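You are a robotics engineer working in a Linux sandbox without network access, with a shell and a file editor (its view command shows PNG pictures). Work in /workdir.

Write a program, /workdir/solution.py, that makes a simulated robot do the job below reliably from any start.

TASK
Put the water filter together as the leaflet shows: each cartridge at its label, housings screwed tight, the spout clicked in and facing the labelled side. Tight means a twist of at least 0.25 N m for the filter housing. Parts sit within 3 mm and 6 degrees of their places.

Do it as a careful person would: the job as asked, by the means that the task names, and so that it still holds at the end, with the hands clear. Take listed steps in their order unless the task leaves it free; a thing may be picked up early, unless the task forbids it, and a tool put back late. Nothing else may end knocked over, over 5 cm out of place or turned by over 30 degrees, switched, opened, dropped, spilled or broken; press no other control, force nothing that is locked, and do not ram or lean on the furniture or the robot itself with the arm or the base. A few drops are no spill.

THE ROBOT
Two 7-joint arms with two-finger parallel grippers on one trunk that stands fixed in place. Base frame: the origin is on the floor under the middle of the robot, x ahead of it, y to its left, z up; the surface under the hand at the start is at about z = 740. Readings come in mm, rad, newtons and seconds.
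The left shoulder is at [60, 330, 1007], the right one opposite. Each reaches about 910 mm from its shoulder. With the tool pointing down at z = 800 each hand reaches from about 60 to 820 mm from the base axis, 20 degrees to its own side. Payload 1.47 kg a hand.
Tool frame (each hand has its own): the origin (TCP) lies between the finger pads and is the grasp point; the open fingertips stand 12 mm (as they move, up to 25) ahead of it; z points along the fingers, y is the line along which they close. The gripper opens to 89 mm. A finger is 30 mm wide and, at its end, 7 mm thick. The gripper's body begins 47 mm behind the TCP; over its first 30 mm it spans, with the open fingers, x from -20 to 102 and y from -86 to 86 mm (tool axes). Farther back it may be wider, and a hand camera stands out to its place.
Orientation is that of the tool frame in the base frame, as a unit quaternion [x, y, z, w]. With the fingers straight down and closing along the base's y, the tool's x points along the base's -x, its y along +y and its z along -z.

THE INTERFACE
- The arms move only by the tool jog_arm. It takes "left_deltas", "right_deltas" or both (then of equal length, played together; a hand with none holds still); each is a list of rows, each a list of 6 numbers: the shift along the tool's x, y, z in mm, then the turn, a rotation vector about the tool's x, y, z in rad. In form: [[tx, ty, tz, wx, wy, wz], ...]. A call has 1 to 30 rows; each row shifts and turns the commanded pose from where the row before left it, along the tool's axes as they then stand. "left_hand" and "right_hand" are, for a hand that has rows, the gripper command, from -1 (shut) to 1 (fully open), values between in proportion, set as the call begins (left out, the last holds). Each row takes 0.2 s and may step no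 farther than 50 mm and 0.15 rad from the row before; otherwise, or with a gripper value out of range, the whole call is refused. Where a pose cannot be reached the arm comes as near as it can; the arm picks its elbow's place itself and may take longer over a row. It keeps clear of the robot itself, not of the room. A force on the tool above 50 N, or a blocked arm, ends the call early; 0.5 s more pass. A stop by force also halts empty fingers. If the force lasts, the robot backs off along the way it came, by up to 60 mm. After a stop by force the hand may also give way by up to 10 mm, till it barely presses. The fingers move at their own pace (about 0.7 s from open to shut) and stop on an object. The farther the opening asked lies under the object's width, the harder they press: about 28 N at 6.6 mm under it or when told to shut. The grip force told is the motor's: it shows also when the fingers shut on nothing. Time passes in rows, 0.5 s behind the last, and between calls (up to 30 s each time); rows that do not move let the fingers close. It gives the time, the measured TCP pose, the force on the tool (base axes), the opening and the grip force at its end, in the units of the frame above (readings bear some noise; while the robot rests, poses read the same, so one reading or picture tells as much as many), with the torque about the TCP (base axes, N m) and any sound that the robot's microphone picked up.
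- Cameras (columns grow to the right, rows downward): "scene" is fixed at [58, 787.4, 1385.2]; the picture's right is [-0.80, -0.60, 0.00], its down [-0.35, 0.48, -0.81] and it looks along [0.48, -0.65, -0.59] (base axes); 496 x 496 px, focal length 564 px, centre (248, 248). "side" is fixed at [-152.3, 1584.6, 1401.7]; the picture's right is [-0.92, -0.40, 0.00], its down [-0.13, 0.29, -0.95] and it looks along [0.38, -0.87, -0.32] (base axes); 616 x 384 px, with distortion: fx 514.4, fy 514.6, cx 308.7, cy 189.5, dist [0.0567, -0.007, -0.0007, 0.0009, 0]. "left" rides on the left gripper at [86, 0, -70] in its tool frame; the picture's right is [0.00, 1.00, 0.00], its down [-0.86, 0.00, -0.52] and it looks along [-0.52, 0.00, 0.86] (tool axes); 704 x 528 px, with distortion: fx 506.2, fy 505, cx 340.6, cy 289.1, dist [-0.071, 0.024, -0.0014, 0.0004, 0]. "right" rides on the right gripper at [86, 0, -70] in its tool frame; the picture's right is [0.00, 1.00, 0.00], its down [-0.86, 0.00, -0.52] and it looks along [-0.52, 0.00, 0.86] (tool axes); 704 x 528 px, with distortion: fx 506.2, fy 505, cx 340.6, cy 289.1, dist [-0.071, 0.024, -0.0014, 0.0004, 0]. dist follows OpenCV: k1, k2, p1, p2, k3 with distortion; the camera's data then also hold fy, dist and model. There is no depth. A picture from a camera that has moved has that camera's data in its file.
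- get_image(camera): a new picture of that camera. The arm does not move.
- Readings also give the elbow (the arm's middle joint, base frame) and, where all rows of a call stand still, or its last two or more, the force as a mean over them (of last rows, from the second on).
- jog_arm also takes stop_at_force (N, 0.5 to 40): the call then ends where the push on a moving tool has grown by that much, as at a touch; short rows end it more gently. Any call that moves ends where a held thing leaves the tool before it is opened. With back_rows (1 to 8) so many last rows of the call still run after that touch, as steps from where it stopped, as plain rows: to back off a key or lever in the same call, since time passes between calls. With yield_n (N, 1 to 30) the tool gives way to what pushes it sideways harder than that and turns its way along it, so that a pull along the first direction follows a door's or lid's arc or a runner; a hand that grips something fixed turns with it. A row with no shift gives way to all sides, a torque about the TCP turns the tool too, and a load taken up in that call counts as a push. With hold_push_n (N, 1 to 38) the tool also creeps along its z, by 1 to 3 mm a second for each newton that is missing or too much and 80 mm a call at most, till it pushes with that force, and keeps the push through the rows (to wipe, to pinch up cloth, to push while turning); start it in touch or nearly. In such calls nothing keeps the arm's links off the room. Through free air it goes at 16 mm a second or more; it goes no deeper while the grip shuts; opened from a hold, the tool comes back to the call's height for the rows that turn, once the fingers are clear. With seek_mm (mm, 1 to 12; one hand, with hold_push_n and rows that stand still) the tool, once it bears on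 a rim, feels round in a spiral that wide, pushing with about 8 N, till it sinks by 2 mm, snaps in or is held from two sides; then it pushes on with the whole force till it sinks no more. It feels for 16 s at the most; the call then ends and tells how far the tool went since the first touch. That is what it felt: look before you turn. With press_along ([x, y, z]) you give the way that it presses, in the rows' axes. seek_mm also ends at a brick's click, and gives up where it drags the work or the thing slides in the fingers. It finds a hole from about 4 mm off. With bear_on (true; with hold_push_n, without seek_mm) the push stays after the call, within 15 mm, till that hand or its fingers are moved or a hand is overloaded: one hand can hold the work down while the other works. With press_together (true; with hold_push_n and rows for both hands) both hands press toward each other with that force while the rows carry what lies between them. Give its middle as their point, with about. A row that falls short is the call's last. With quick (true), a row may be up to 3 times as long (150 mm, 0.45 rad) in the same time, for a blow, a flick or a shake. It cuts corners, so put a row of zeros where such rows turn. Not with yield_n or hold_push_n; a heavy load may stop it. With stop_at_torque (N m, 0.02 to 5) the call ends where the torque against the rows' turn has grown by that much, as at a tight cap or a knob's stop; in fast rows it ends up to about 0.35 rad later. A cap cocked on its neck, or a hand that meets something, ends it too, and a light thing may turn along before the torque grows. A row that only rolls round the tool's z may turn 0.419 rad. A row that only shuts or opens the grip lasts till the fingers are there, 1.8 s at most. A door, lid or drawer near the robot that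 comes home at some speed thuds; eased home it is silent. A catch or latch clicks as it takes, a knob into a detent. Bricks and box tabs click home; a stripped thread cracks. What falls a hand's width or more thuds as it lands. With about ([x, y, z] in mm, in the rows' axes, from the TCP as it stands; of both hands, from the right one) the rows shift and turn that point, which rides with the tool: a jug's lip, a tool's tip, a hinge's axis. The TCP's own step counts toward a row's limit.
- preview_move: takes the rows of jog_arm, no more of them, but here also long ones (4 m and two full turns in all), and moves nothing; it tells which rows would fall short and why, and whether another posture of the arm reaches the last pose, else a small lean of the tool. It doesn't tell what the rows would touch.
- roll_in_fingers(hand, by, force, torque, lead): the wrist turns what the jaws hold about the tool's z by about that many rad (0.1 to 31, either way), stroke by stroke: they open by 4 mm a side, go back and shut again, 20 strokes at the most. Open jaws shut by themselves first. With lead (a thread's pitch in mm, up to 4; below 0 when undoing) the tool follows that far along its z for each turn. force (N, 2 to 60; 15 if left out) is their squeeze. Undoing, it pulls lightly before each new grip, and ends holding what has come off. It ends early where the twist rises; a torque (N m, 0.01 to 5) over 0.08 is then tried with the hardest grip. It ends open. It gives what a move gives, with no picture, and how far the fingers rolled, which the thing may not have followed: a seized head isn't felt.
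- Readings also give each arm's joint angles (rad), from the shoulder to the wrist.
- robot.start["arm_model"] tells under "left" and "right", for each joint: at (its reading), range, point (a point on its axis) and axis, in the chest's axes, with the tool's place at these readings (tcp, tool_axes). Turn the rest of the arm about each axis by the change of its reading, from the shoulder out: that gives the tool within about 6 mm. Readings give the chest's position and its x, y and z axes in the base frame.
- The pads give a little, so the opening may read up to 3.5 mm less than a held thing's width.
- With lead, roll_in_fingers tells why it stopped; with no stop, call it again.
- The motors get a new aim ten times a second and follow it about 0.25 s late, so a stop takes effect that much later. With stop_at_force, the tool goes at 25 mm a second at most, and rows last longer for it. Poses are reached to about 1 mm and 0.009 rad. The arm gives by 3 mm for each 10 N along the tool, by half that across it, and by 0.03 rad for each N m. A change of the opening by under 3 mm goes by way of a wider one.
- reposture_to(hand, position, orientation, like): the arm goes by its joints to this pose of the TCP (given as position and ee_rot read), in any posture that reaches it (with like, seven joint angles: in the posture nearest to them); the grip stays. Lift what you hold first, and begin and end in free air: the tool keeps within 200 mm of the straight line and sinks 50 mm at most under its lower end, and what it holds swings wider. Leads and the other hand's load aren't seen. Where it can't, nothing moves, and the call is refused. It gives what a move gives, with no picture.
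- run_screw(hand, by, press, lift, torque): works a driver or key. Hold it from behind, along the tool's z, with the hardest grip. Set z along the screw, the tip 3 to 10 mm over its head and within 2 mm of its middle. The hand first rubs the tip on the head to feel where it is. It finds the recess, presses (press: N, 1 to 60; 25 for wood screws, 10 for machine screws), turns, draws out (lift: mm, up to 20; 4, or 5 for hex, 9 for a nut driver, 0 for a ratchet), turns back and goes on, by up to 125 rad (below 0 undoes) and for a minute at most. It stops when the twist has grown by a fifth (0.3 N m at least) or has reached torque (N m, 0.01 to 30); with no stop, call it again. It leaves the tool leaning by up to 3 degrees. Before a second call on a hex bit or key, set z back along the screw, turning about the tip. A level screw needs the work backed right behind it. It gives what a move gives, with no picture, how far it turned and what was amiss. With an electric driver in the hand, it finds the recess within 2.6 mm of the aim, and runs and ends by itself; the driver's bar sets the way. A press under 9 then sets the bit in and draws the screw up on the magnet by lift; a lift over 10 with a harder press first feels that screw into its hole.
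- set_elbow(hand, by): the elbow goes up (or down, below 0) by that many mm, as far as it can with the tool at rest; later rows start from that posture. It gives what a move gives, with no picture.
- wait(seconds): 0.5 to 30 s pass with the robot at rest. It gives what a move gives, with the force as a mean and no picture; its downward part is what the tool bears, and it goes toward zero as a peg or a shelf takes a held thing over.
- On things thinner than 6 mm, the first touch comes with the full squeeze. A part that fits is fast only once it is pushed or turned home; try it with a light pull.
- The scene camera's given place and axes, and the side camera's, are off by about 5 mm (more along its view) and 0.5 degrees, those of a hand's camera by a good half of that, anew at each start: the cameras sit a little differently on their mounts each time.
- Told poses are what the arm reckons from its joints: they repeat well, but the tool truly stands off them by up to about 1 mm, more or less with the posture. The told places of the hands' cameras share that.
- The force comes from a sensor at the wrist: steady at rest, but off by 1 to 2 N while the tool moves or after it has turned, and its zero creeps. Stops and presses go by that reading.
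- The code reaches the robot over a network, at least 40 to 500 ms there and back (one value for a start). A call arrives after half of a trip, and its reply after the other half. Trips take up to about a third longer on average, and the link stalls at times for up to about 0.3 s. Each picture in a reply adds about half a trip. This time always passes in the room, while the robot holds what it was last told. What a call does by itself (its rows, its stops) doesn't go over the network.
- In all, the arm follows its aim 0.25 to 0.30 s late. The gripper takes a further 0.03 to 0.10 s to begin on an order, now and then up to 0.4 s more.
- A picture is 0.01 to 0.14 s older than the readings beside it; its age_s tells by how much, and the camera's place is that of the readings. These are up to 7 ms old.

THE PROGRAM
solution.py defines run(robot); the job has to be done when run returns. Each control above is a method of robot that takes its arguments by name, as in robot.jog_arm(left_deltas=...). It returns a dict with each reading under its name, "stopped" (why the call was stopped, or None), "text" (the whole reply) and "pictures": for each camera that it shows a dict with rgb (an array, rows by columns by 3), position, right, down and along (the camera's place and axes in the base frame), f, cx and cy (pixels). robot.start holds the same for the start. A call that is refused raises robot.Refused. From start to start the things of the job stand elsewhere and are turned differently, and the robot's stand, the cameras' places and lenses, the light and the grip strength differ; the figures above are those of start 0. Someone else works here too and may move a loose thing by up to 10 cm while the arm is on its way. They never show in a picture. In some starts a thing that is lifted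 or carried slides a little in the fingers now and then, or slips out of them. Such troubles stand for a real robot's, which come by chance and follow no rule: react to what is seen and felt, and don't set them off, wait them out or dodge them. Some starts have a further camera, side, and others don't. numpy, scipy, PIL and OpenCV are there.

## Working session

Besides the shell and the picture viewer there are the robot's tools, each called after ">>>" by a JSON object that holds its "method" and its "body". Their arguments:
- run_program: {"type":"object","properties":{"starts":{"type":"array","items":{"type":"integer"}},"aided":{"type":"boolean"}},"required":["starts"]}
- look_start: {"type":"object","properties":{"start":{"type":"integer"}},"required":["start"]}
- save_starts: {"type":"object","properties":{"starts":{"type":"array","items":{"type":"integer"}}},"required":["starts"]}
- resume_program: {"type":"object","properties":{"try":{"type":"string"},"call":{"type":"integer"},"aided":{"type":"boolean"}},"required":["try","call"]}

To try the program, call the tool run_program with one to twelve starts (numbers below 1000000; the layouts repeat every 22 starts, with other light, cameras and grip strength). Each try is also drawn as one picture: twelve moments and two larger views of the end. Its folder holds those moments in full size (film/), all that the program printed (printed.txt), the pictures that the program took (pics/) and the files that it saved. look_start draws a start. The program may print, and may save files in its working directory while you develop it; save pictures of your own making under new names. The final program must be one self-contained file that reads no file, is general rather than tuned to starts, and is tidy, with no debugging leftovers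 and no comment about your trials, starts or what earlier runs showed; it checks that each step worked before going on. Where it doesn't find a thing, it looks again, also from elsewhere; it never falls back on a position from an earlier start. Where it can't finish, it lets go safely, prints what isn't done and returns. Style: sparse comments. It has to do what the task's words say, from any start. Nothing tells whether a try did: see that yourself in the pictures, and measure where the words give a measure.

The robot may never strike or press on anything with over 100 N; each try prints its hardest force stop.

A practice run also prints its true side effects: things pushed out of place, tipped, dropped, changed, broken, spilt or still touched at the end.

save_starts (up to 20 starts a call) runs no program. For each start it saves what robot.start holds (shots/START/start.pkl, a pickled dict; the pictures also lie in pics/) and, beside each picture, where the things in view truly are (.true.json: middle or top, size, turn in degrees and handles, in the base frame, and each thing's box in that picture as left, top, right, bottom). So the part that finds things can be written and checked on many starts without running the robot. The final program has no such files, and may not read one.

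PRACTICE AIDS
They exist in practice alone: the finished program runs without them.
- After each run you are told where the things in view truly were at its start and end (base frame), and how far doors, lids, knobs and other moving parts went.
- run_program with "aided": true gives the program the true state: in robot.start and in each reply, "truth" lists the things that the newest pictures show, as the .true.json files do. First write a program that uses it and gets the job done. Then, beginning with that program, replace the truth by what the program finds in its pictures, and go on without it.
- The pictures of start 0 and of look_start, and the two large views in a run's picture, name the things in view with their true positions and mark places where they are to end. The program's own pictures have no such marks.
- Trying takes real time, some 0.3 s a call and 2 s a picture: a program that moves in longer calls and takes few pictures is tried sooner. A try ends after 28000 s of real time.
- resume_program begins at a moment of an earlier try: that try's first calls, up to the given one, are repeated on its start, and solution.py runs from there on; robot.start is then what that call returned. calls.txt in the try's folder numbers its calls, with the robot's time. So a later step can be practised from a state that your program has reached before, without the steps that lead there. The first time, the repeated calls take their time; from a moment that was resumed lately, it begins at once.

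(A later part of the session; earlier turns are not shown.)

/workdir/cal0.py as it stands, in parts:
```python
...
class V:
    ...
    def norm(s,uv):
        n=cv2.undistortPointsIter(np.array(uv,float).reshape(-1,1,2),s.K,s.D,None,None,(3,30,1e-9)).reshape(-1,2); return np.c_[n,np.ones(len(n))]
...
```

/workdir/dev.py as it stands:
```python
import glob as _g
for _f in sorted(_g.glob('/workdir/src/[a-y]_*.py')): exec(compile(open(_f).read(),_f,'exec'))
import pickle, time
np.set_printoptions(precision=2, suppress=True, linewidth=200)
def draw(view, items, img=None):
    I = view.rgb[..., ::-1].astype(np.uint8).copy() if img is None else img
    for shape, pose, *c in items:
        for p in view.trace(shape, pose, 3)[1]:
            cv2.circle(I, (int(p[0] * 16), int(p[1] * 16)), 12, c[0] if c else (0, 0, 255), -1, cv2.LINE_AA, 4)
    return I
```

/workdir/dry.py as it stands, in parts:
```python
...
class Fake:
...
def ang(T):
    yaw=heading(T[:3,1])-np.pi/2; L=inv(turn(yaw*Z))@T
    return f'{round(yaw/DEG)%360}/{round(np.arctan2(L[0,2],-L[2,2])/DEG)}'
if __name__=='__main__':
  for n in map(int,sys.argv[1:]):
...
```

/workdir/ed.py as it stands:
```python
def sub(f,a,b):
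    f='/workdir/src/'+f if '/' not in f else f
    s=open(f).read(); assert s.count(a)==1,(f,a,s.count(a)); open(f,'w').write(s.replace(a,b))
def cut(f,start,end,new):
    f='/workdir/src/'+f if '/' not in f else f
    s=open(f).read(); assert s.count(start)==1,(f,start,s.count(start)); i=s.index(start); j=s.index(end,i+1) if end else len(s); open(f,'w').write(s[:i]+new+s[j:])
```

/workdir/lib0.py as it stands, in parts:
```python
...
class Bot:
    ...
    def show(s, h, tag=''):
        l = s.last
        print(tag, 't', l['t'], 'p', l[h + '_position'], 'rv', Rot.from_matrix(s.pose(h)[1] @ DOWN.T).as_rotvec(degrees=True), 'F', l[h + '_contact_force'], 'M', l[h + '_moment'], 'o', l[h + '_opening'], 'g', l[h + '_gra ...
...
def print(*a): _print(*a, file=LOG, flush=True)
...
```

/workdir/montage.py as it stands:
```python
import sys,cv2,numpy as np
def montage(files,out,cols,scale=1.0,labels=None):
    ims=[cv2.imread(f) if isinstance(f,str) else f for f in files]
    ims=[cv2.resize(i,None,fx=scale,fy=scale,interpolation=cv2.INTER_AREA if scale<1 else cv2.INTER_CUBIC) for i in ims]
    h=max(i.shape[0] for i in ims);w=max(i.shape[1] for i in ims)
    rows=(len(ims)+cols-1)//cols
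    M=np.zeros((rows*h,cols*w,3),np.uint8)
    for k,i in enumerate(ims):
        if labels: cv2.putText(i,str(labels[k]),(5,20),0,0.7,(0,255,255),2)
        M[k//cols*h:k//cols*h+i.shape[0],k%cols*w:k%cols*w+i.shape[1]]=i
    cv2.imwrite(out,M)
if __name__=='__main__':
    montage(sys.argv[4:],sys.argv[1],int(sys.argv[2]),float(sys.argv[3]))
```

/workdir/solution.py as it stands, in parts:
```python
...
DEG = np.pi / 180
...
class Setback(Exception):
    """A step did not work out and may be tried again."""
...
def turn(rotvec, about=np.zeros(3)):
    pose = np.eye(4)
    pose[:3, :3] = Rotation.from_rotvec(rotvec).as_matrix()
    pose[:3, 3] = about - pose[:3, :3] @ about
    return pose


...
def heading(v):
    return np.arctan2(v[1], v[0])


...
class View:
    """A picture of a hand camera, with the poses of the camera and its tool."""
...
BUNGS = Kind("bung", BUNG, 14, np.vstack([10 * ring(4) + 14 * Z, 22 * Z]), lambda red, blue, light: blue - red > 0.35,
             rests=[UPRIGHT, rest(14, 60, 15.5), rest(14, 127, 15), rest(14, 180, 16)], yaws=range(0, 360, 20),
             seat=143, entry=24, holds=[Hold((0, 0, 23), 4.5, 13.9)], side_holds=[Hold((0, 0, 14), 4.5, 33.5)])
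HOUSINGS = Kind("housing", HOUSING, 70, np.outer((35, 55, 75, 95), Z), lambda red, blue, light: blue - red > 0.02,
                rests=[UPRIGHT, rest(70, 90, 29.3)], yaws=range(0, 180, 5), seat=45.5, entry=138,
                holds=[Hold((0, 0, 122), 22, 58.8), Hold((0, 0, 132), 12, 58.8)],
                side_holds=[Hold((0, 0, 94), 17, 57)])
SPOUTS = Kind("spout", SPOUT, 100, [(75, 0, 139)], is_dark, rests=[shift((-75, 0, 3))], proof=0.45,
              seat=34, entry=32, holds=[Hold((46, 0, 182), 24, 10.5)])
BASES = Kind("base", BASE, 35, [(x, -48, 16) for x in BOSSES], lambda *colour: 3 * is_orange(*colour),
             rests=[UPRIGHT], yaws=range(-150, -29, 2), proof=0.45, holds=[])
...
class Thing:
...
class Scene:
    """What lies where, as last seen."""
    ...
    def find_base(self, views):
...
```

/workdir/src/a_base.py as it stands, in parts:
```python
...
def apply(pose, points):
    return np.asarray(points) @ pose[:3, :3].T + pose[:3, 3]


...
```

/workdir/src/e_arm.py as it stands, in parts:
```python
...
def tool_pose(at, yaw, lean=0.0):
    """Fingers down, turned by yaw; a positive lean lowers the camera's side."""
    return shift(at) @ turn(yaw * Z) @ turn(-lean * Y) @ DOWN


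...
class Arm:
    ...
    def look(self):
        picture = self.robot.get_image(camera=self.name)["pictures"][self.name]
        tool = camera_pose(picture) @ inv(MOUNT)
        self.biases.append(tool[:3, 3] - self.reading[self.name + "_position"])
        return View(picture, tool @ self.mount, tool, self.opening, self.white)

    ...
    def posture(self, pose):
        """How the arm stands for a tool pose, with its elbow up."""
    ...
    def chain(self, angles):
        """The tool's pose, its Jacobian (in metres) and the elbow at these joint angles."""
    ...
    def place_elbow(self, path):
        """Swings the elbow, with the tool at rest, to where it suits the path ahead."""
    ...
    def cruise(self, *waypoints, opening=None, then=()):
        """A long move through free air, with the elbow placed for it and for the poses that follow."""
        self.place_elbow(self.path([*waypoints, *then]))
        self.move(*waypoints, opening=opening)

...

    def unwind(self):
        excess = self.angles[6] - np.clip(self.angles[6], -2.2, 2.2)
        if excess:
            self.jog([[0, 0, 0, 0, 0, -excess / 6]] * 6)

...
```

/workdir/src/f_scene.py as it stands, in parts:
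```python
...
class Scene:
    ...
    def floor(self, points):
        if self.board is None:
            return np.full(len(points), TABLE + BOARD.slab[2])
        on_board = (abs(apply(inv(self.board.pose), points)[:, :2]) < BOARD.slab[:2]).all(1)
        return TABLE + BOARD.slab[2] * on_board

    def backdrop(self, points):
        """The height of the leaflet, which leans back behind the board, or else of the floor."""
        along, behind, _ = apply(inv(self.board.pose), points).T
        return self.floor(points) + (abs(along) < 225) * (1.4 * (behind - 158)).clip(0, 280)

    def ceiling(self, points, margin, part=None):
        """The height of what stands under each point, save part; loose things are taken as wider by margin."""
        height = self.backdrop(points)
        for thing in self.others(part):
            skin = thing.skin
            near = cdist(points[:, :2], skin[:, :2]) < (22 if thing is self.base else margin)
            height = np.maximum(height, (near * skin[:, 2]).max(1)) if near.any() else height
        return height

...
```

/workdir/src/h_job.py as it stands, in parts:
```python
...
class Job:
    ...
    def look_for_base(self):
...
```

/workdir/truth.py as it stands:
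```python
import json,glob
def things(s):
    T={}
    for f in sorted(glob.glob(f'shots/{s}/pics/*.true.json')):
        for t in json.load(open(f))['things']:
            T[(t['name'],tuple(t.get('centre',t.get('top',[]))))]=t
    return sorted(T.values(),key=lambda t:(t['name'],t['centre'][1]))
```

```bash
cd /workdir; cat src/h_*.py
```

```text
# ---------------------------------------------------------------- the job

VIEWPOINTS = (((400, 70, 10), (600, 40, 20), (620, 270, 90), (560, 400, 40), (400, 250, 90)),
              ((470, 0, 60), (560, 120, 170), (600, 420, 130), (420, 420, 30), (340, 150, 30)),
              ((360, 30, 20), (620, 170, 30), (560, 330, 180), (450, 380, 250), (450, 100, 200)))
PITCH, THREAD_DEPTH, TIGHT = 3, 9, 0.45
NUDGES = np.vstack([0 * X, 0 * X, 1.6 * ring(4), 3 * ring(6)])


@dataclass
class Step:
    kind: Kind
    x: float
    height: float = None  # of its part's foot, once that is in place

    def __str__(self):
        return self.kind.name + (f" at place {BOSSES.index(self.x) + 1}" if self.x in BOSSES else "")


class Job:
    def __init__(self, robot):
        self.robot, self.scene = robot, Scene()
        self.arms = [Arm(robot, name, self.scene) for name in HANDS]
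        self.planner = Planner(self.scene, self.arms)
        self.viewpoints = cycle(VIEWPOINTS)
        self.steps = [Step(kind, x) for kinds in ([SEALS] * 3, (SEDIMENT, CARBON, MINERAL), [BUNGS] * 3, [HOUSINGS] * 3)
                      for kind, x in zip(kinds, BOSSES)] + [Step(SPOUTS, SOCKET)]
        self.todo = list(self.steps)
        self.labels = self.carrying = None

    def seat(self, step):
        height = step.kind.seat if step.height is None else step.height
        return self.scene.base.pose @ shift((step.x, 0, height)) @ turn(-np.pi / 2 * Z)

    def record(self, step, height):
        step.height, shape = height, BASE
        for placed in self.steps[:-1]:
            if placed.height is not None:
                shape = shape.joined(placed.kind.shape, placed.x, placed.height)
        self.scene.base.shape = shape

    # ---- getting about

    def make_way(self, arm):
        for other in self.arms:
            parking = self.planner.parking(other)
            if other is not arm and norm(other.pose - parking) > 10:
                other.cruise(*self.planner.route(other, other.aim, parking, OPEN))

    def travel(self, arm, goal, opening):
        """Brings the hand over goal; an empty one opens on the way."""
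        self.make_way(arm)
        start, load = (shift(LIFT * Z) @ arm.aim, self.carrying.load) if self.carrying else (arm.aim, ())
        route = self.planner.route(arm, start, goal, opening, load)
        arm.move(route[0], step=15)
        self.check_grip()
        arm.cruise(*route[1:], opening=None if self.carrying else opening, then=[goal])
        self.check_grip()

    def descend(self, arm, goal):
        arm.move(at_height(goal, max(arm.aim[2, 3], goal[2, 3])), step=15)
        if arm.feel(goal) and arm.feel(goal):
            raise Setback(f"something is in the way of the {arm.name} hand")

    def rise(self, arm):
        arm.move(*[arm.within_reach(at_height(arm.aim, z)) for z in np.linspace(arm.aim[2, 3], HIGH, 9)[1:]], step=20)

    # ---- looking

    def look_for_base(self):
        left = self.arms[0]
        views = [arm.look() for arm in self.arms]
        for arm in self.arms:
            arm.unwind()
        if self.scene.find_base(views):
            return
        for x, y, yaw in (400, 200, 15), (480, 260, 25), (360, 330, 30):
            left.cruise(tool_pose((x, y, HIGH), yaw * DEG, -5 * DEG))
            if self.scene.find_base([left.look()]):
                return
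        raise Setback("the filter base is not to be seen")

    def look_around(self):
        views, viewpoints = [], next(self.viewpoints)
        for arm, other in self.arms, self.arms[::-1]:
            other.cruise(self.planner.parking(other))
            fresh = []
            for x, aside, yaw in viewpoints:
                at = np.array([x, max(self.scene.board.foot[1] + aside * arm.side, self.scene.wall + 220), HIGH])
                poses = [arm.within_reach(tool_pose(at, (yaw + more) * DEG * arm.side, -12 * DEG))
                         for more in range(0, 120, 10)]
                arm.cruise(next(pose for pose in poses if abs(arm.posture(pose).roll) < 2.55), opening=OPEN)
                fresh.append(arm.look())
            views += arm.calibrate(fresh)
        return views

    def survey(self):
        """Finds the base and the parts that are still needed, from further places while some are missing."""
        scene, views = self.scene, []
        if scene.base is None:
            self.look_for_base()
        for _ in range(2):
            views += self.look_around()
            scene.loose = []
            if not scene.refit(scene.base, views, scene.base.play(5, 1)) and not scene.find_base(views):
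                continue
            step = self.todo[0]
            if step.height is None and self.seated(step, views):
                self.record(step, step.kind.seat)
            missing = 0
            for kind in BUNGS, HOUSINGS, MINERAL, CARBON, SEALS, SEDIMENT, SPOUTS:
                count = sum(step.kind is kind and step.height is None for step in self.todo)
                found = scene.find(kind, views, count)
                scene.loose += found
                missing += count - len(found)
            self.labels = self.labels or scene.read_labels(views)
            if self.labels and not missing:
                break
        if not self.labels:
            raise Setback("the labels are not to be seen")
        for step, kind in zip(self.steps[3:6], self.labels):
            step.kind = kind

    def view_of(self, point, bearing):
        arm, pose = self.planner.viewpoint(point, bearing)
        self.travel(arm, pose, OPEN)
        return arm.look()

    def seated(self, step, views):
        """The part of this step, if it is seen at its place."""
        part = Thing(step.kind.shape, self.seat(step), step.kind)
        seen = self.scene.refit(part, views, freedom((1.5, 1.5, 2)))
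        return part if seen and norm(part.foot - self.seat(step)[:3, 3]) < 3.5 else None

    def confirm(self, step, arm):
        """Checks by sight that the part of this step is in place, from other sides if need be."""
        for bearing in None, np.pi, 0:
            middle = apply(self.seat(step), step.kind.middle * Z)
            view = arm.look() if bearing is None else self.view_of(middle, bearing)
            self.sight_base(step, view, Thing(step.kind.shape, self.seat(step)))
            if self.seated(step, [view]):
                return
        raise Setback(f"the {step} is not seen in place")

    def sight_base(self, step, view, part):
        base = self.scene.base
        return self.scene.track(base, view, base.play(3, 0.7), focus=self.seat(step)[:3, 3], also=[part])

    def sight_load(self, view):
        """Updates how the carried part sits in the fingers."""
        plan = self.carrying
        part = replace(plan.part, pose=view.tool @ plan.held)
        sway = (1.5, 1.5, 0.5) if part.kind is SPOUTS else (0.3, 2.5, 0)
        if self.scene.track(part, view, freedom((2, 0.6, 5), sway, turn((heading(view.tool[:3, 1]) - np.pi / 2) * Z))):
            plan.held = inv(view.tool) @ part.pose
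        return part

    def tell_ends(self, part):
        """Makes sure which end of a lying bung or housing is its top."""
        bearings = sorted((part.yaw, part.yaw + np.pi), key=np.cos, reverse=True)
        if part.kind is BUNGS:
            views = [self.view_of(part.middle, part.yaw + bearing * DEG) for bearing in (90, 180, 270)]
            shares = [sum(fit(BUNG, way.pose, [view], way.play(3, 1), way.middle, self.scene.others(part))[1]
                          for view in views) for way in (part, part.flipped())]
            wrong = shares[1] > shares[0]
        else:
            end = 144 if bearings[0] == part.yaw else 0
            views = [self.view_of(apply(part.pose, end * Z), bearings[0])]
            if not self.scene.track(part, views[0], part.play(4, 1.5)):
                raise Setback("the housing is no longer where it was seen")
            wrong = views[0].shows_edges(apply(part.pose, 19 * ring(12) + end * Z)) == bool(end)
        if wrong:
            part.pose = part.flipped().pose
        self.scene.refit(part, views, part.play(3, 1))

    # ---- handling

    def check_grip(self):
        plan = self.carrying
        if plan and abs(plan.arm.opening - plan.hold.width) > 2.8:
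            if plan.arm.opening < plan.hold.width:
                self.carrying = None
            raise Setback(f"the {plan.part.kind.name} is not properly in the fingers")

    def pick(self, plan):
        arm, part, opening = plan.arm, plan.part, plan.hold.opening
        part.pose = plan.take @ plan.held
        hover = shift((part.skin[:, 2].max() + 15 - apply(plan.take, jaw_points(opening))[:, 2].min()) * Z)
        self.travel(arm, plan.take, opening)
        if self.scene.track(part, arm.look(), part.play(5, 1)) is False:
            raise Setback(f"the {part.kind.name} is no longer where it was seen")
        self.descend(arm, hover @ part.pose @ inv(plan.held))
        if not self.scene.track(part, arm.look(), part.play(3, 1.5)):
            raise Setback(f"the {part.kind.name} is no longer where it was seen")
        take = part.pose @ inv(plan.held)
        arm.settle(hover @ take)
        arm.feel(take, 4, 4)
        if norm((arm.pose - take)[:3, 3]) > 4:
            raise Setback(f"the fingers met something by the {part.kind.name}")
        arm.grip(plan.hold.asked)
        self.carrying = replace(plan, held=inv(arm.pose) @ part.pose)
        self.carrying.held[1, 3] = plan.held[1, 3]
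        self.scene.loose.remove(part)
        self.check_grip()

    def aligned(self, goal):
        """The tool pose, turned as little as may be, that has the carried part at goal."""
        arm, held = self.carrying.arm, self.carrying.held
        if self.carrying.part.kind is SPOUTS:
            return goal @ inv(held)
        now = arm.aim @ held
        return shift(goal[:3, 3] - now[:3, 3]) @ turn(np.cross(now[:3, 2], goal[:3, 2]), now[:3, 3]) @ arm.aim

    def release(self):
        plan, self.carrying = self.carrying, None
        arm, part = plan.arm, plan.part
        part.pose = arm.pose @ plan.held
        arm.grip(plan.hold.opening - 4)
        clear = part.skin[:, 2].max() + 25 - apply(arm.aim, jaw_points(plan.hold.opening))[:, 2].min()
        arm.move(arm.within_reach(shift(clear * Z) @ arm.aim), step=12)

    def set_down(self, goal):
        plan = self.carrying
        self.travel(plan.arm, goal @ inv(plan.held), plan.hold.opening)
        self.sight_load(plan.arm.look())
        self.descend(plan.arm, shift(25 * Z) @ self.aligned(goal))
        self.sight_load(plan.arm.look())
        plan.arm.move(at_height(self.aligned(goal), plan.arm.aim[2, 3]))
        plan.arm.feel(shift(-12 * Z) @ self.aligned(goal), 4, 2)
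        self.release()
        self.scene.loose.append(plan.part)

    def relocate(self, plan):
        part, rest = plan.part, plan.part.next_rest()
        goal = shift(-part.kind.slack * Z) @ plan.give @ plan.held
        self.pick(plan)
        self.set_down(goal)
        part.pose = at_height(shift(part.foot) @ turn(part.yaw * Z) @ turn(rotvec_of(rest)), goal[2, 3])
        if not (self.scene.track(part, plan.arm.look(), part.play(3, 1))
                or self.scene.track(part, self.view_of(part.middle, 0), part.play(3, 1))):
            raise Setback(f"the {part.kind.name} did not stay where it was set down")

    def insert(self, step):
        plan, kind = self.carrying, step.kind
        arm = plan.arm

        def sight():
            view = arm.look()
            return self.sight_base(step, view, self.sight_load(view))

        def home():
            return (arm.pose @ plan.held - self.seat(step))[2, 3] < kind.slack

        self.travel(arm, plan.give, plan.hold.opening)
        if sight() is False:
            raise Setback("the base is no longer where it was seen")
        self.descend(arm, shift(kind.entry * Z) @ self.aligned(self.seat(step)))
        for nudge in NUDGES:
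            if sight() is False:
                raise Setback("the base is no longer where it was seen")
            goal = shift(nudge) @ self.aligned(self.seat(step))
            arm.settle(at_height(goal, arm.aim[2, 3]), plan.held[:3, 3])
            arm.feel(at_height(arm.aim, goal[2, 3] - 10), 6, 2.5)
            self.check_grip()
            if home() or sight() and home():
                return
            arm.move(shift(12 * Z) @ arm.aim, step=6)
        raise Setback(f"the {step} does not go in")

    def bring(self, step):
        """Puts a part in, first standing it up, handing it over or clearing the way as needed."""
        planner = self.planner
        for _ in range(6):
            seat = self.seat(step)
            parts = [part for part in self.scene.loose if part.kind is step.kind]
            if not parts:
                raise Setback(f"no {step.kind.name} is to be seen")
            plan = cheapest(planner.delivery(planner.grasps(part), seat) for part in parts if part.upright)
            if plan:
                self.pick(plan)
                self.insert(step)
                return plan.arm
            self.relocate(self.preparation(parts, seat))
        raise Setback(f"no {step.kind.name} can be got into reach")

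    def preparation(self, parts, seat):
        def nearness(thing):
            return min(norm((thing.middle - point)[:2]) for point in [seat[:3, 3]] + [part.middle for part in parts])

        neighbours = sorted((thing for thing in self.scene.loose if 0 < nearness(thing) < 200), key=nearness)
        for thing in sorted(parts, key=lambda part: part.upright) + neighbours:
            if thing.kind in (BUNGS, HOUSINGS) and not thing.upright:
                self.tell_ends(thing)
            plan = thing.kind.side_holds and self.planner.relocation(thing, seat if thing in parts else None)
            if plan:
                return plan
        raise Setback(f"there is no way to take the {parts[0].kind.name} to its place")

    def tighten(self, step):
        cap = apply(self.seat(step), 144 * Z)
        options = [(*entry, arm) for arm in self.arms for entry in self.planner.rated(arm, spun(tool_pose(cap, 0), cap), 74)]
        if not options:
            raise Setback(f"no hand gets over the {step}")
        _, pose, arm = min(options, key=lambda option: option[0])
        self.travel(arm, pose, 74)
        self.sight_base(step, arm.look(), Thing(SEAL, self.seat(step)))
        self.descend(arm, shift(apply(self.seat(step), 144 * Z) - cap) @ pose)
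        tight = arm.screw(31, TIGHT, PITCH) or arm.screw(15, TIGHT, PITCH)
        arm.grip(74)
        arm.move(shift(55 * Z) @ arm.aim, step=15)
        arm.unwind()
        if not tight:
            raise Setback(f"the {step} does not get tight")
        return arm

    def click(self, step):
        """Pushes the spout home, and tries it with a light pull."""
        if not self.carrying:
            plan = cheapest(self.planner.grasps(Thing(SPOUT, self.seat(step), SPOUTS)))
            self.scene.loose.append(plan.part)
            self.pick(plan)
        arm = self.carrying.arm
        for force in 10, 18, 28:
            arm.feel(shift(-15 * Z) @ arm.aim, force, 1.5)
            pushed = arm.aim
            fast = arm.feel(shift(12 * Z) @ pushed, 6, 1)
            self.check_grip()
            arm.feel(pushed, 4, 1.5)
            if fast:
                self.release()
                return arm
        raise Setback("the spout does not click in")

    def perform(self, step):
        if step.height is None:
            arm = self.bring(step)
            if step.kind is not SPOUTS:
                self.release()
                self.confirm(step, arm)
                self.record(step, step.kind.seat)
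        if step.kind is HOUSINGS:
            arm = self.tighten(step)
            self.record(step, None)
            self.confirm(replace(step, height=step.kind.seat - THREAD_DEPTH), arm)
            self.record(step, step.kind.seat - THREAD_DEPTH)
        if step.kind is SPOUTS:
            arm = self.click(step)
            self.scene.loose.append(Thing(SPOUT, self.seat(step), SPOUTS))
            self.confirm(step, arm)

    def free_hands(self):
        """Puts a carried part back where it was taken from, and lifts both hands."""
        if self.carrying:
            try:
                self.set_down(self.carrying.part.pose)
            except (Setback, self.robot.Refused):
                if self.carrying:
                    self.carrying.arm.feel(at_height(self.carrying.arm.aim, TABLE))
                    self.release()
        for arm in self.arms:
            arm.grip(min(OPEN, arm.opening + 12))
            self.rise(arm)

    def work(self):
        failures, surveyed = 0, False
        while self.todo and failures < 7:
            try:
                if not surveyed:
                    if failures:
                        self.free_hands()
                    self.survey()
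                    surveyed = True
                self.perform(self.todo[0])
                self.todo.pop(0)
                failures = 0
            except (Setback, self.robot.Refused) as trouble:
                print(f"{self.todo[0]}: {trouble}")
                failures, surveyed = failures + 1, False


def run(robot):
    job = Job(robot)
    job.work()
    try:
        job.free_hands()
    except (Setback, robot.Refused) as trouble:
        print(trouble)
    print("Not done: " + ", ".join(map(str, job.todo)) if job.todo else "The filter is assembled.")
```

View /workdir/start0/pics/000_scene.png

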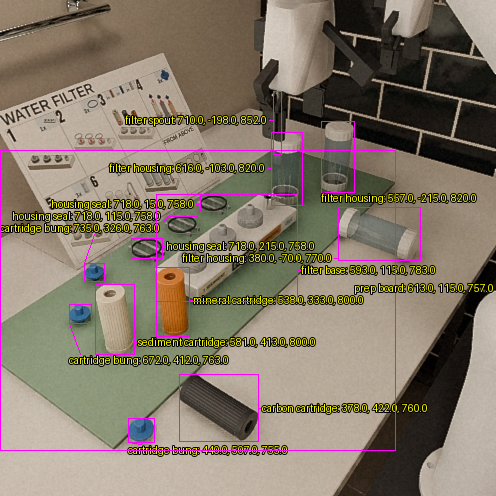

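```bash
cd /workdir; cat > tmp/a.py <<'E'
import dry,sys
from dry import *
oput=Fake.put
def put(s,h,q):
    oput(s,h,q)
    if s.notes and not getattr(s,'told',0):
        s.told=1
        import traceback; traceback.print_stack(limit=9); 
        a=s.arms[h]
        print(h,q,a.posture(a.chain(q)[0]).roll, a.chain(q)[0][:3,3], ang(a.chain(q)[0]))
        for x in s.hist[-25:]: print(*x)
        sys.exit()
    a=s.arms[h];T=a.chain(q)[0]
    s.hist=getattr(s,'hist',[])+[(h,q,round(a.posture(T).roll,2),T[:3,3],ang(T))]
Fake.put=put
sys.argv=['x','3']
src=open('dry.py').read().split("if __name__=='__main__':")[1]
exec('if 1:'+src)
E
./py tmp/a.py
```

```text
left [-1.14 -0.6   0.94  2.09  0.48  1.46  3.1 ] -2.7460423586756257 [ 449.9  297.7 1048.3] 18/0
left [-1.09 -0.57  0.91  2.09  0.44  1.44  2.92] -2.96 [ 449.9  297.7 1048.3] 6/0
left [-1.11 -0.58  0.93  2.09  0.46  1.45  3.01] -2.85 [ 449.9  297.7 1048.3] 12/0  File "/workdir/tmp/a.py", line 18, in <module>
    exec('if 1:'+src)
  File "<string>", line 28, in <module>
  File "/workdir/src/e_arm.py", line 246, in unwind
    self.jog([[0, 0, 0, 0, 0, -excess / 6]] * 6)
  File "/workdir/src/e_arm.py", line 202, in jog
    self.reading = self.robot.jog_arm(**{self.name + "_deltas": batch}, **options)
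  File "/workdir/dry.py", line 33, in jog_arm
    g=g@shift(row[:3])@turn(row[3:]); q=a.follow(a.follow(q,g),g); s.put(h,q); s.t+=0.2
  File "/workdir/tmp/a.py", line 8, in put
    import traceback; traceback.print_stack(limit=9);
```

```bash
cd /workdir; python3 - <<'E'
from ed import *
sub('e_arm.py','-excess / 6]] * 6','excess / 6]] * 6')
sub('f_scene.py','''        along, behind, _ = apply(inv(self.board.pose), points).T
''','''        if self.board is None:
            return self.floor(points)
        along, behind, _ = apply(inv(self.board.pose), points).T
''')
sub('f_scene.py','(22 if thing is self.base else margin)','(30 if thing is self.base else margin)')
E
(./py dry.py 0 3 8 > tmp/o1 2>&1 &  ./py dry.py 2 4 12 > tmp/o2 2>&1; wait); cat tmp/o1 tmp/o2
```

```text
0 115.0 13 sea:l1 sea:l1 sea:l2 sed:l0 car~:l3(179/32>255/-58) car:l0 min:l0 bun:l0 bun:l0 bun:l0 hou:l2 hou:r4 hou~:r4(0/38>180/-52) hou:r1 spo:r2 | wall 50 rep 14 cpu 55
3 165.0 13 sea:l1 sea:l1 sea:l6(210/-8>75/-8) sed:l0 car:l0 min:l0 bun:l0 bun:l0 bun:l1 hou:l2 hou:r1 hou:l0 hou:r2 spo:r4 | wall 53 rep 4 cpu 82
8 65.0 13 sea:l1 sea:l2 sea:r1 bun:l1 min:l0 bun:l1 bun:l1 bun:l1 bun:l1 FAIL no sediment cartridge can be got into reach | wall 79 rep 3 cpu 51
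2 15.0 13 sea:l1 sea:r1 sea:l2 sed:l0 car:l0 min:l0 bun:l0 bun:l1 bun:r2 hou:l0 hou:r1 hou:r1 spo:r0 | wall 102 rep 3 cpu 40
4 115.0 13 sea:l1 sea:l1 sea:l2 sed:l0 car:l0 min:l1 bun:l1 bun:l1 bun:l3 hou:l0 hou:l2 hou:r1 spo:r2 | wall 51 rep 4 cpu 39
12 65.0 13 sea:l1 sea:l2 sea:r1 sed:l0 car:l1 min:l1 bun:l0 bun:l0 bun:l0 hou:l5(105/-16>165/-16) hou:r2 hou~:r2(175/-38>225/52) hou:r1 spo:r1 | wall 47 rep 8 cpu 58
```

```bash
cd /workdir; (./py findtest.py runs/009_start1 runs/009_start20 runs/007_start6 > tmp/o1 2>&1 &  ./py findtest.py runs/010_start19 runs/010_start21 runs/007_start13 > tmp/o2 2>&1; wait); cat tmp/o1 tmp/o2
```

```text
1 base [589.96  65.32 746.41] -89.80398391425351 board [611.82  60.25 740.  ] ['sed', 'car', 'min'] 2.5 T76/55 f54/37
   bung ok  4 s T73/78 T74/75 T68/65  
   housing ok  51 s T61/46 T65/37 f36/29 T66/69 [91] 
   mineral  ok  0 s T66/67:78  
   carbon c ok  2 s T86/76:74  
   seal ok  1 s T78/86 T74/84 T72/82  
   sediment ok  2 s T71/64:97 f36/26:41  
   spout ok  23 s T47/54[ 722. -283.]-243 f43/43[834. 240.]-185 f43/40[825. 219.]-203 f58/38[815.  74.]-173 f39/36[ 785. -138.]-245 f49/35[792.  72.]-134 f48/34[ 829. -141.]-180  -243
20 base [592.9 116.6 747.2] -90.13364223211454 board [611.6  115.87 740.  ] ['sed', 'car', 'min'] 4.7 T83/57 f63/42 f52/29 f47/26 f36/25
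   bung ok  3 s T83/77 T86/69 T78/66  
   housing ok  3 s T64/50 T73/50 T73/50 f37/37 f39/28  
   mineral  ok  0 s T87/71:85  
   carbon c ok  1 s T94/78:69 f39/25:29  
   seal ok  1 s T71/87 T76/85 T80/84  
   sediment ok  2 s T78/64:95 f40/34:50  
   spout ok  19 s T57/48[ 722. -235.]-249 f51/41[821. 274.]-165 f53/36[820. 123.]-173 f42/34[811. 151.]-153 f52/34[823. 206.]-206  -249
6 base [592.67  62.94 747.31] -89.99275018043622 board [611.54  62.92 740.  ] ['sed', 'car', 'min'] 4.5 T81/58 f60/46 f51/34 f51/31
   bung ok  2 s T96/68 T78/67 T80/64  
   housing ok  1 s T80/63 T79/59 T81/57 f58/32  
   mineral  ok  2 s T56/74:83  
   carbon c ok  1 s T90/68:65  
   seal ok  0 s T95/80 T72/76 T97/66 f41/24  
   sediment ok  14 s f43/26:54 T52/49:98 f36/35:88 f39/34:95 f39/33:79 f45/30:11 [89] 
   spout ok  10 s T46/41[ 713. -281.]-254 f40/33[478. 658.]-80 f52/32[690. -27.]-160 f48/31[689. 154.]-166 f44/30[535. 656.]-93 f49/29[ 786. -144.]-187  -254
19 base [593.34  63.01 747.56] -90.15974041766304 board [611.73  60.61 740.  ] ['sed', 'car', 'min'] 5.9 T75/74 f52/36 f46/33
   bung ok  4 s T81/68 T74/63 T80/62  
   housing ok  4 s T66/71 T68/62 T66/62 f43/43 f40/36 f38/32  
   mineral  ok  1 s T83/79:84  
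   carbon c ok  2 s T88/74:74  
   seal ok  1 s T96/86 T89/82 T86/80  
   sediment ok  25 s T57/53:96 f39/29:15 f38/25:16 [88] 
   spout ok  20 s T51/46[ 718. -286.]-253 f45/38[830. 218.]-169 f47/37[822. 241.]-150 f44/33[821.  69.]-173 f47/32[ 832. -143.]-177 f39/31[816.  98.]-150  -253
21 base [589.28 167.41 746.64] -89.83931899082368 board [608.6  165.02 740.  ] ['sed', 'car', 'min'] 3.8 T75/57 f58/41 f46/30 f39/27
   bung ok  3 s T66/73 T72/71 T53/70 T40/48  
   housing ok  3 s T72/75 T79/69 T72/66 f44/45 f37/36  
   mineral  ok  3 s T60/78:86 f37/38:67 [93] 
   carbon c ok  2 s T89/79:82 f39/20:17  
   seal ok  1 s T71/83 T78/81 T67/81  
   sediment ok  2 s T70/69:84  
   spout ok  24 s T48/49[ 719. -184.]-252 f51/41[813. 325.]-148 f47/35[819. 257.]-205 f37/34[585. 761.]-97  -252
13 base [589.69  15.48 746.68] -90.03394093889332 board [609.02  15.49 740.  ] ['sed', 'car', 'min'] 4.5 T77/55 f61/44 f50/33 f41/31 f36/27 f48/26
   bung ok  2 s T72/69 T79/64 T51/50 T62/57 [60] 
   housing ok  2 s T65/69 T71/65 T64/60 f55/30 f51/24  
   mineral  ok  0 s T60/69:82  
   carbon c ok  1 s T83/73:78  
   seal ok  1 s T76/77 T76/75 T73/60 f36/18  
   sediment ok  1 s T71/58:87  
   spout ok  11 s T46/43[ 715. -334.]-253 f40/34[690. -80.]-196 f44/34[477. 606.]-79 f48/31[533. 607.]-97 f39/31[682. -98.]-175  -253
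```

```bash
cd /workdir; ls runs; ls runs/010_start19 runs/010_start19/pics; head -20 runs/010_start19/calls.txt | cut -c1-200; cat runs/010_start19/pics/001_left.json; df -h . | tail -1; cat e7.py; cat montage.py
```

```text
003_start0
004_start14
005_start2
006_start2
007_start1
007_start13
007_start19
007_start20
007_start21
007_start6
008_start7
009_start1
009_start20
009_start21
010_start13
010_start19
010_start21
runs/010_start19:
calls.txt
film
film.png
log.txt
pics
printed.txt
solution.py
survey.pkl

runs/010_start19/pics:
000_left.json
000_left.png
000_right.json
000_right.png
000_scene.json
000_scene.png
000_side.json
000_side.png
007_left.json
007_left.png
009_left.json
009_left.png
012_left.json
012_left.png
014_left.json
014_left.png
017_left.json
017_left.png
020_right.json
020_right.png
023_right.json
023_right.png
025_right.json
025_right.png
028_right.json
028_right.png
030_right.json
030_right.png
1 1.6 s reposture_to
2 2.9 s reposture_to
3 4.1 s reposture_to
4 6.4 s jog_arm
5 8.0 s jog_arm
6 8.1 s get_image
7 10.2 s jog_arm
8 10.3 s get_image
9 13.2 s jog_arm
10 13.3 s get_image
11 15.8 s jog_arm
12 15.9 s get_image
13 18.3 s jog_arm
14 18.4 s get_image
15 20.6 s jog_arm
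16 22.8 s jog_arm
17 22.9 s get_image
18 24.9 s jog_arm
19 25.0 s get_image
20 27.8 s jog_arm
/dev/vda        252G  2.0G   80G   3% /
import pickle
def run(robot):
    log = open('log.txt', 'w')
    np.set_printoptions(precision=2, suppress=True, linewidth=200)
    sc = Scene()
    arms = [Arm(robot, h, sc) for h in HANDS]
    by = [t for t in robot.start['truth'] if t['name'] == 'filter base'][0]['centre'][1]
    oj = robot.jog_arm
    def jog(**k):
        r = oj(**k)
        if 'right_deltas' in k: print('   elbow room', round(r['right_elbow'][1] - by + 595), len(k['right_deltas']), file=log)
        return r
    robot.jog_arm = jog
    orp = robot.reposture_to
    def rp(**k):
        r = orp(**k)
        h = k['hand']
        print('   repost', h, np.array(k['like']), r[h + '_joint angles'], r[h + '_elbow'], r[h + '_position'], r['t'], r['stopped'], file=log)
        return r
    robot.reposture_to = rp
    def park(a): return tool_pose((340, max(a.side * 450, sc.wall + 200), 1090), a.side * 50 * DEG, -14 * DEG)
    pics = []
    arms[1].cruise(park(arms[1]))
    sc.board = Thing(BOARD, shift((613, by, 740)) @ turn(-np.pi / 2 * Z))
    for a in arms:
        for x, y, yaw in ((400, 70, 10), (600, 40, 20), (620, 270, 90), (560, 400, 40), (400, 250, 90)):
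            y = max(by + a.side * y, sc.wall + 230, 90 if a.side > 0 else -999)
            az = a.side * heading(np.array([x, y, 0]) - a.shoulder)
            g = a.within_reach(tool_pose((x, y, 1090), a.side * max(yaw * DEG, az + 0.45), -12 * DEG))
            a.cruise(g)
            v = a.look()
            print(a.name, round(a.reading['t']), a.angles, a.pose[:3, 3], a.reading[a.name + '_elbow'], file=log)
            pics.append((a.name, v.picture))
        a.cruise(park(a))
    pickle.dump((pics, robot.start), open('survey.pkl', 'wb'))
import sys,cv2,numpy as np
def montage(files,out,cols,scale=1.0,labels=None):
    ims=[cv2.imread(f) if isinstance(f,str) else f for f in files]
    ims=[cv2.resize(i,None,fx=scale,fy=scale,interpolation=cv2.INTER_AREA if scale<1 else cv2.INTER_CUBIC) for i in ims]
    h=max(i.shape[0] for i in ims);w=max(i.shape[1] for i in ims)
    rows=(len(ims)+cols-1)//cols
    M=np.zeros((rows*h,cols*w,3),np.uint8)
    for k,i in enumerate(ims):
        if labels: cv2.putText(i,str(labels[k]),(5,20),0,0.7,(0,255,255),2)
        M[k//cols*h:k//cols*h+i.shape[0],k%cols*w:k%cols*w+i.shape[1]]=i
    cv2.imwrite(out,M)
if __name__=='__main__':
    montage(sys.argv[4:],sys.argv[1],int(sys.argv[2]),float(sys.argv[3]))cat: runs/010_start19/pics/001_left.json: No such file or directory
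```

```bash
cd /workdir; python3 - <<'E'
from ed import *
sub('e_arm.py','''    def unwind(self):
''','''    def unwind(self):
        """Turns the wrist away from its stop."""
        self.place_elbow([self.pose])
''')
cut('h_job.py','    def look_for_base','    def look_around','''    def look_for_base(self):
        left = self.arms[0]
        views = [arm.look() for arm in self.arms]
        left.unwind()
        for x, y, yaw in (400, 200, 15), (480, 260, 25), (360, 330, 30), (440, 140, 10):
            if self.scene.find_base(views):
                return self.arms[1].unwind()
            left.cruise(tool_pose((x, y, HIGH), yaw * DEG, -5 * DEG))
            views = [left.look()]
        raise Setback("the filter base is not to be seen")

''')
E
cat > z_debug.py <<'E'


# ---------------------------------------------------------------- DEBUG WRAPPER
import pickle as _pk, time as _tm, sys as _sys, traceback as _tb
np.set_printoptions(precision=1, suppress=True, linewidth=220)
_S = dict(n=0, t=0.0, truth=None, recs=[], log=None, depth=0, wall=999)


def _L(*a):
    print(f"[{_S['n']} {_S['t']:.0f}s]" + ' ' * _S['depth'], *a, file=_S['log'], flush=True)


def _ang(T):
    yaw = heading(T[:3, 1]) - np.pi / 2
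    L = inv(turn(yaw * Z)) @ T
    return f'{T[:3, 3]} {round(yaw / DEG) % 360}/{round(np.arctan2(L[0, 2], -L[2, 2]) / DEG)}'


class _Robot:
    def __init__(s, r):
        s.r, s.start, s.Refused = r, r.start, r.Refused

    def __getattr__(s, name):
        def call(**k):
            _S['n'] += 1
            try:
                out = getattr(s.r, name)(**k)
            except s.Refused as e:
                _L('REFUSED', name, e)
                raise
            _S['t'] = out.get('t', _S['t'])
            if name == 'get_image':
                p = out['pictures'][k['camera']]
                p['n'], p['cam'], p['truth'] = _S['n'], k['camera'], out.get('truth')
            elif name == 'preview_move':
                if 'short' in out['text']: _L('preview', out['text'][:200])
            else:
                h = k.get('hand') or ('left' if 'left_deltas' in k else 'right')
                heard = [l for l in out['text'].split('\n') if 'heard' in l]
                room = out['right_elbow'][1] - _S['job'].scene.wall
                _S['wall'] = min(_S['wall'], room)
                if out['stopped'] or heard or name != 'jog_arm' or h + '_hand' in k and len(k[h + '_deltas']) == 1 or room < 62:
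                    _L('.', name, h[0], out[h + '_position'], 'op', out[h + '_opening'], 'F', out[h + '_contact_force'], 'M', np.array(out[h + '_moment']) * 100,
                       (out['stopped'] or '')[:60], *heard, f'room {room:.0f}' if room < 75 else '',
                       [l for l in out['text'].split('\n') if 'rolled' in l] if name == 'roll_in_fingers' else '')
            return out
        return call


def _trace(cls, name, show=lambda *a, **k: ''):
    f = getattr(cls, name)

    def g(self, *a, **k):
        _L(name, show(self, *a, **k))
        _S['depth'] += 1
        t0 = _tm.process_time()
        try:
            return f(self, *a, **k)
        except Setback as e:
            if not getattr(e, 'told', 0):
                e.told = 1
                _L('SETBACK', e, [f'{x.name}:{x.lineno}' for x in _tb.extract_tb(e.__traceback__) if x.name != 'g'])
            raise
        finally:
            _S['depth'] -= 1
            if _tm.process_time() - t0 > 20: _L('cpu', name, round(_tm.process_time() - t0))
    setattr(cls, name, g)


def _err(thing, pose, truth):
    kind = thing.kind
    if not truth or kind is None: return ''
    c = apply(pose, {SPOUTS: (36, 0, 100.5), BUNGS: (0, 0, 15), HOUSINGS: (0, 0, 72)}.get(kind, (0, 0, kind.middle)))
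    T = [t for t in (truth['things'] if isinstance(truth, dict) else truth) if kind.name.split()[0] in t['name'] and (kind is not HOUSINGS or 'seal' not in t['name'])]
    if not T: return 'no truth'
    t = min(T, key=lambda t: norm(c - t['centre']))
    return f"err {c - t['centre']} tilt {t.get('tilt', 0)}" + (f" yaw {t['yaw']}" if kind in (SPOUTS, BASES) or t.get('tilt', 0) > 10 else '')


_fit, _refit = fit, Scene.refit


def fit(*a, **k):
    _S['fit'] = _fit(*a, **k)
    return _S['fit']


def _vrec(v):
    return dict(pic={k: x for k, x in v.picture.items() if k != 'rgb'}, pose=v.pose, tool=v.tool, opening=v.opening, white=v.white)


def _srec(s):
    return (s.drums, s.sleeves, s.rims, s.tubes, s.slab)


_vinit = View.__init__


def _view(self, picture, pose, tool, opening=None, white=None):
    _vinit(self, picture, pose, tool, opening, white)
    self.opening = opening


View.__init__ = _view


def refit(self, thing, views, play, focus=None, also=(), **k):
    _S['fit'], before = None, thing.pose
    seen = _refit(self, thing, views, play, focus, also, **k)
    who = [f.name for f in _tb.extract_stack(limit=5)[:-1] if f.name not in ('g', 'track')][-1]
    if _S['fit'] is None:
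        _L(f"fit#{len(_S['recs'])}", who, thing.kind.name[:4], 'out of sight')
        pose, share = before, 0
    else:
        pose, share = _S['fit']
        at = apply(inv(before), focus) if focus is not None else np.zeros(3)
        _L(f"fit#{len(_S['recs'])}", who, thing.kind.name[:4], 'ok' if seen else 'NO', f'{share:.2f}', 'moved', apply(pose, at) - apply(before, at),
           f'tilt {np.degrees(np.arccos(min(1, pose[2, 2]))):.1f}', f'yaw {Thing(None, pose).yaw / DEG:.1f}' if not Thing(None, pose, thing.kind).spins else '',
           _err(thing, pose, views[-1].picture['truth']))
    _S['recs'].append(dict(kind=thing.kind.name, shape=_srec(thing.shape), before=before, after=pose, share=share, play=play, focus=focus, who=who, seen=seen,
                           others=[(_srec(o.shape), o.pose) for o in self.others(thing) + list(also)], views=[_vrec(v) for v in views]))
    return seen


Scene.refit = refit
_find = Scene.find


def find(self, kind, views, count):
    t0 = _tm.process_time()
    found = _find(self, kind, views, count)
    truth = [t for v in views for t in (v.picture['truth'] or [])]
    if count:
        _L('find', kind.name, f'{len(found)}/{count}', f'{_tm.process_time() - t0:.0f}s', *[f"{t.middle}{'' if t.upright else '~'} {_err(t, t.pose, truth)};" for t in found])
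    if kind is BUNGS: _S['recs'].append(dict(survey=[_vrec(v) for v in views], base=self.base.pose, shape=_srec(self.base.shape), board=self.board.pose))
    return found


Scene.find = find
for _n in 'survey', 'free_hands', 'release', 'set_down', 'look_for_base':
    _trace(Job, _n)
for _n in 'perform', 'insert', 'tighten', 'click', 'confirm':
    _trace(Job, _n, lambda s, step, *a, **k: step)
_trace(Job, 'tell_ends', lambda s, p: p.kind.name)
_trace(Job, 'preparation', lambda *a, **k: '')
_trace(Job, 'pick', lambda s, p: f'{p.part.kind.name} {p.arm.name} cost {p.cost:.1f} take {_ang(p.take)} give {_ang(p.give) if p.give is not None else None}')
_jinit = Job.__init__


def _job(self, robot):
    _S['job'] = self
    _jinit(self, robot)


Job.__init__ = _job
_run = run


def run(robot):
    _S['log'] = open('log.txt', 'w')
    try:
        _run(_Robot(robot))
    finally:
        _pk.dump(_S['recs'], open('recs.pkl', 'wb'))
        print('t', round(_S['t']), 'cpu', round(_tm.process_time()), 'calls', _S['n'], 'wall', round(_S['wall']))
E
cat > mk <<'E'
#!/bin/bash
cd /workdir
if [ "$1" = final ]; then cat src/[a-h]_*.py > solution.py; else cat src/[a-h]_*.py z_debug.py $1 > solution.py; fi
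python3 -c "import ast;ast.parse(open('solution.py').read())" && python3 solution.py
E
chmod +x mk; ./mk; sed -i 's/failures < 7/failures < 3/' solution.py
```

```text
(no output)
```

>>> {"method": "run_program", "body": {"starts": [7,20], "aided": true}}

```text
start 7: the program ran to its end; ended at 54 s after 25 calls; force stops 0; side effects: none; picture: runs/011_start7/film.png
truly, at the start (base frame, mm): housing seal middle [718.0, 65.0, 758.0], turned -90.0 degrees; sediment cartridge middle [354.0, 107.0, 792.0], turned -132.0 degrees; cartridge bung middle [615.0, 242.0, 763.0], turned 51.0 degrees; housing seal middle [718.0, -35.0, 758.0], turned -90.0 degrees; carbon cartridge middle [540.0, 261.0, 800.0], turned 140.0 degrees; cartridge bung middle [456.0, 2.0, 763.0], turned 168.0 degrees; housing seal middle [718.0, -135.0, 758.0], turned -90.0 degrees; mineral cartridge middle [494.0, 113.0, 800.0], turned -75.0 degrees; cartridge bung middle [394.0, 322.0, 755.0], turned -39.0 degrees; filter housing middle [458.0, -248.0, 820.0], turned -134.0 degrees; filter housing middle [583.0, -448.0, 820.0], turned -13.0 degrees; filter housing middle [643.0, -265.0, 820.0], turned -90.0 degrees; filter spout middle [710.0, -348.0, 852.0], turned -160.0 degrees; filter base middle [593.0, -35.0, 783.0], turned -90.0 degrees; prep board middle [613.0, -35.0, 757.0], turned -90.0 degrees
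truly, at the end (base frame, mm): housing seal middle [718.0, 65.0, 758.0], turned -90.0 degrees; sediment cartridge middle [354.0, 107.0, 792.0], turned -132.0 degrees; cartridge bung middle [615.0, 242.0, 763.0], turned 51.0 degrees; housing seal middle [718.0, -35.0, 758.0], turned -90.0 degrees; carbon cartridge middle [540.0, 261.0, 800.0], turned 140.0 degrees; cartridge bung middle [456.0, 2.0, 763.0], turned 168.0 degrees; housing seal middle [718.0, -135.0, 758.0], turned -90.0 degrees; mineral cartridge middle [494.0, 113.0, 800.0], turned -75.0 degrees; cartridge bung middle [394.0, 322.0, 755.0], turned -39.0 degrees; filter housing middle [458.0, -248.0, 820.0], turned -134.0 degrees; filter housing middle [583.0, -448.0, 820.0], turned -13.0 degrees; filter housing middle [643.0, -265.0, 820.0], turned -90.0 degrees; filter spout middle [710.0, -348.0, 852.0], turned -160.0 degrees; filter base middle [593.0, -35.0, 783.0], turned -90.0 degrees; prep board middle [613.0, -35.0, 757.0], turned -90.0 degrees
seal at place 1: the right arm did not get where it was sent (out of reach)
seal at place 1: the right arm did not get where it was sent (out of reach)
seal at place 1: the right arm did not get where it was sent (out of reach)
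Not done: seal at place 1, seal at place 2, seal at place 3, sediment cartridge at place 1, carbon cartridge at place 2, mineral cartridge at place 3, bung at place 1, bung at place 2, bung at place 3, housing at place 1, housing at place 2, housing at place 3, spout
t 54 cpu 11 calls 25 wall 57

start 20: the program ran to its end; ended at 634 s after 272 calls; force stops 0; side effects: none; picture: runs/011_start20/film.png
truly, at the start (base frame, mm): housing seal middle [718.0, 215.0, 758.0], turned -90.0 degrees; sediment cartridge middle [364.0, 414.0, 792.0], turned -129.0 degrees; cartridge bung middle [553.0, 527.0, 763.0], turned 155.0 degrees; housing seal middle [718.0, 115.0, 758.0], turned -90.0 degrees; carbon cartridge middle [443.0, 604.0, 792.0], turned 87.0 degrees; cartridge bung middle [571.0, 439.0, 763.0], turned -18.0 degrees; housing seal middle [718.0, 15.0, 758.0], turned -90.0 degrees; mineral cartridge middle [397.0, 322.0, 792.0], turned -73.0 degrees; cartridge bung middle [627.0, 649.0, 755.0], turned 13.0 degrees; filter housing middle [463.0, -82.0, 820.0], turned 156.0 degrees; filter housing middle [621.0, -213.0, 820.0], turned 38.0 degrees; filter housing middle [643.0, -115.0, 820.0], turned -90.0 degrees; filter spout middle [710.0, -198.0, 852.0], turned -160.0 degrees; filter base middle [593.0, 115.0, 783.0], turned -90.0 degrees; prep board middle [613.0, 115.0, 757.0], turned -90.0 degrees
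truly, at the end (base frame, mm): housing seal middle [593.0, 225.0, 783.0], turned -105.0 degrees; sediment cartridge middle [364.0, 414.0, 792.0], turned -129.0 degrees; cartridge bung middle [553.0, 527.0, 763.0], turned 155.0 degrees; housing seal middle [595.0, 139.0, 794.0], turned -122.0 degrees; carbon cartridge middle [443.0, 604.0, 792.0], turned 87.0 degrees; cartridge bung middle [571.0, 439.0, 763.0], turned -18.0 degrees; housing seal middle [594.0, 140.0, 800.0], turned -117.0 degrees; mineral cartridge middle [397.0, 322.0, 792.0], turned -73.0 degrees; cartridge bung middle [627.0, 649.0, 755.0], turned 13.0 degrees; filter housing middle [463.0, -82.0, 820.0], turned 156.0 degrees; filter housing middle [621.0, -213.0, 820.0], turned 38.0 degrees; filter housing middle [643.0, -115.0, 820.0], turned -90.0 degrees; filter spout middle [709.0, -198.0, 852.0], turned -160.0 degrees; filter base middle [593.0, 115.0, 783.0], turned -90.0 degrees; prep board middle [613.0, 115.0, 757.0], turned -90.0 degrees
seal at place 1: the seal at place 1 is not seen in place
seal at place 2: the seal at place 2 is not seen in place
seal at place 2: the seal at place 2 is not seen in place
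seal at place 2: no seal is to be seen
Not done: seal at place 2, seal at place 3, sediment cartridge at place 1, carbon cartridge at place 2, mineral cartridge at place 3, bung at place 1, bung at place 2, bung at place 3, housing at place 1, housing at place 2, housing at place 3, spout
t 634 cpu 387 calls 272 wall 82
```

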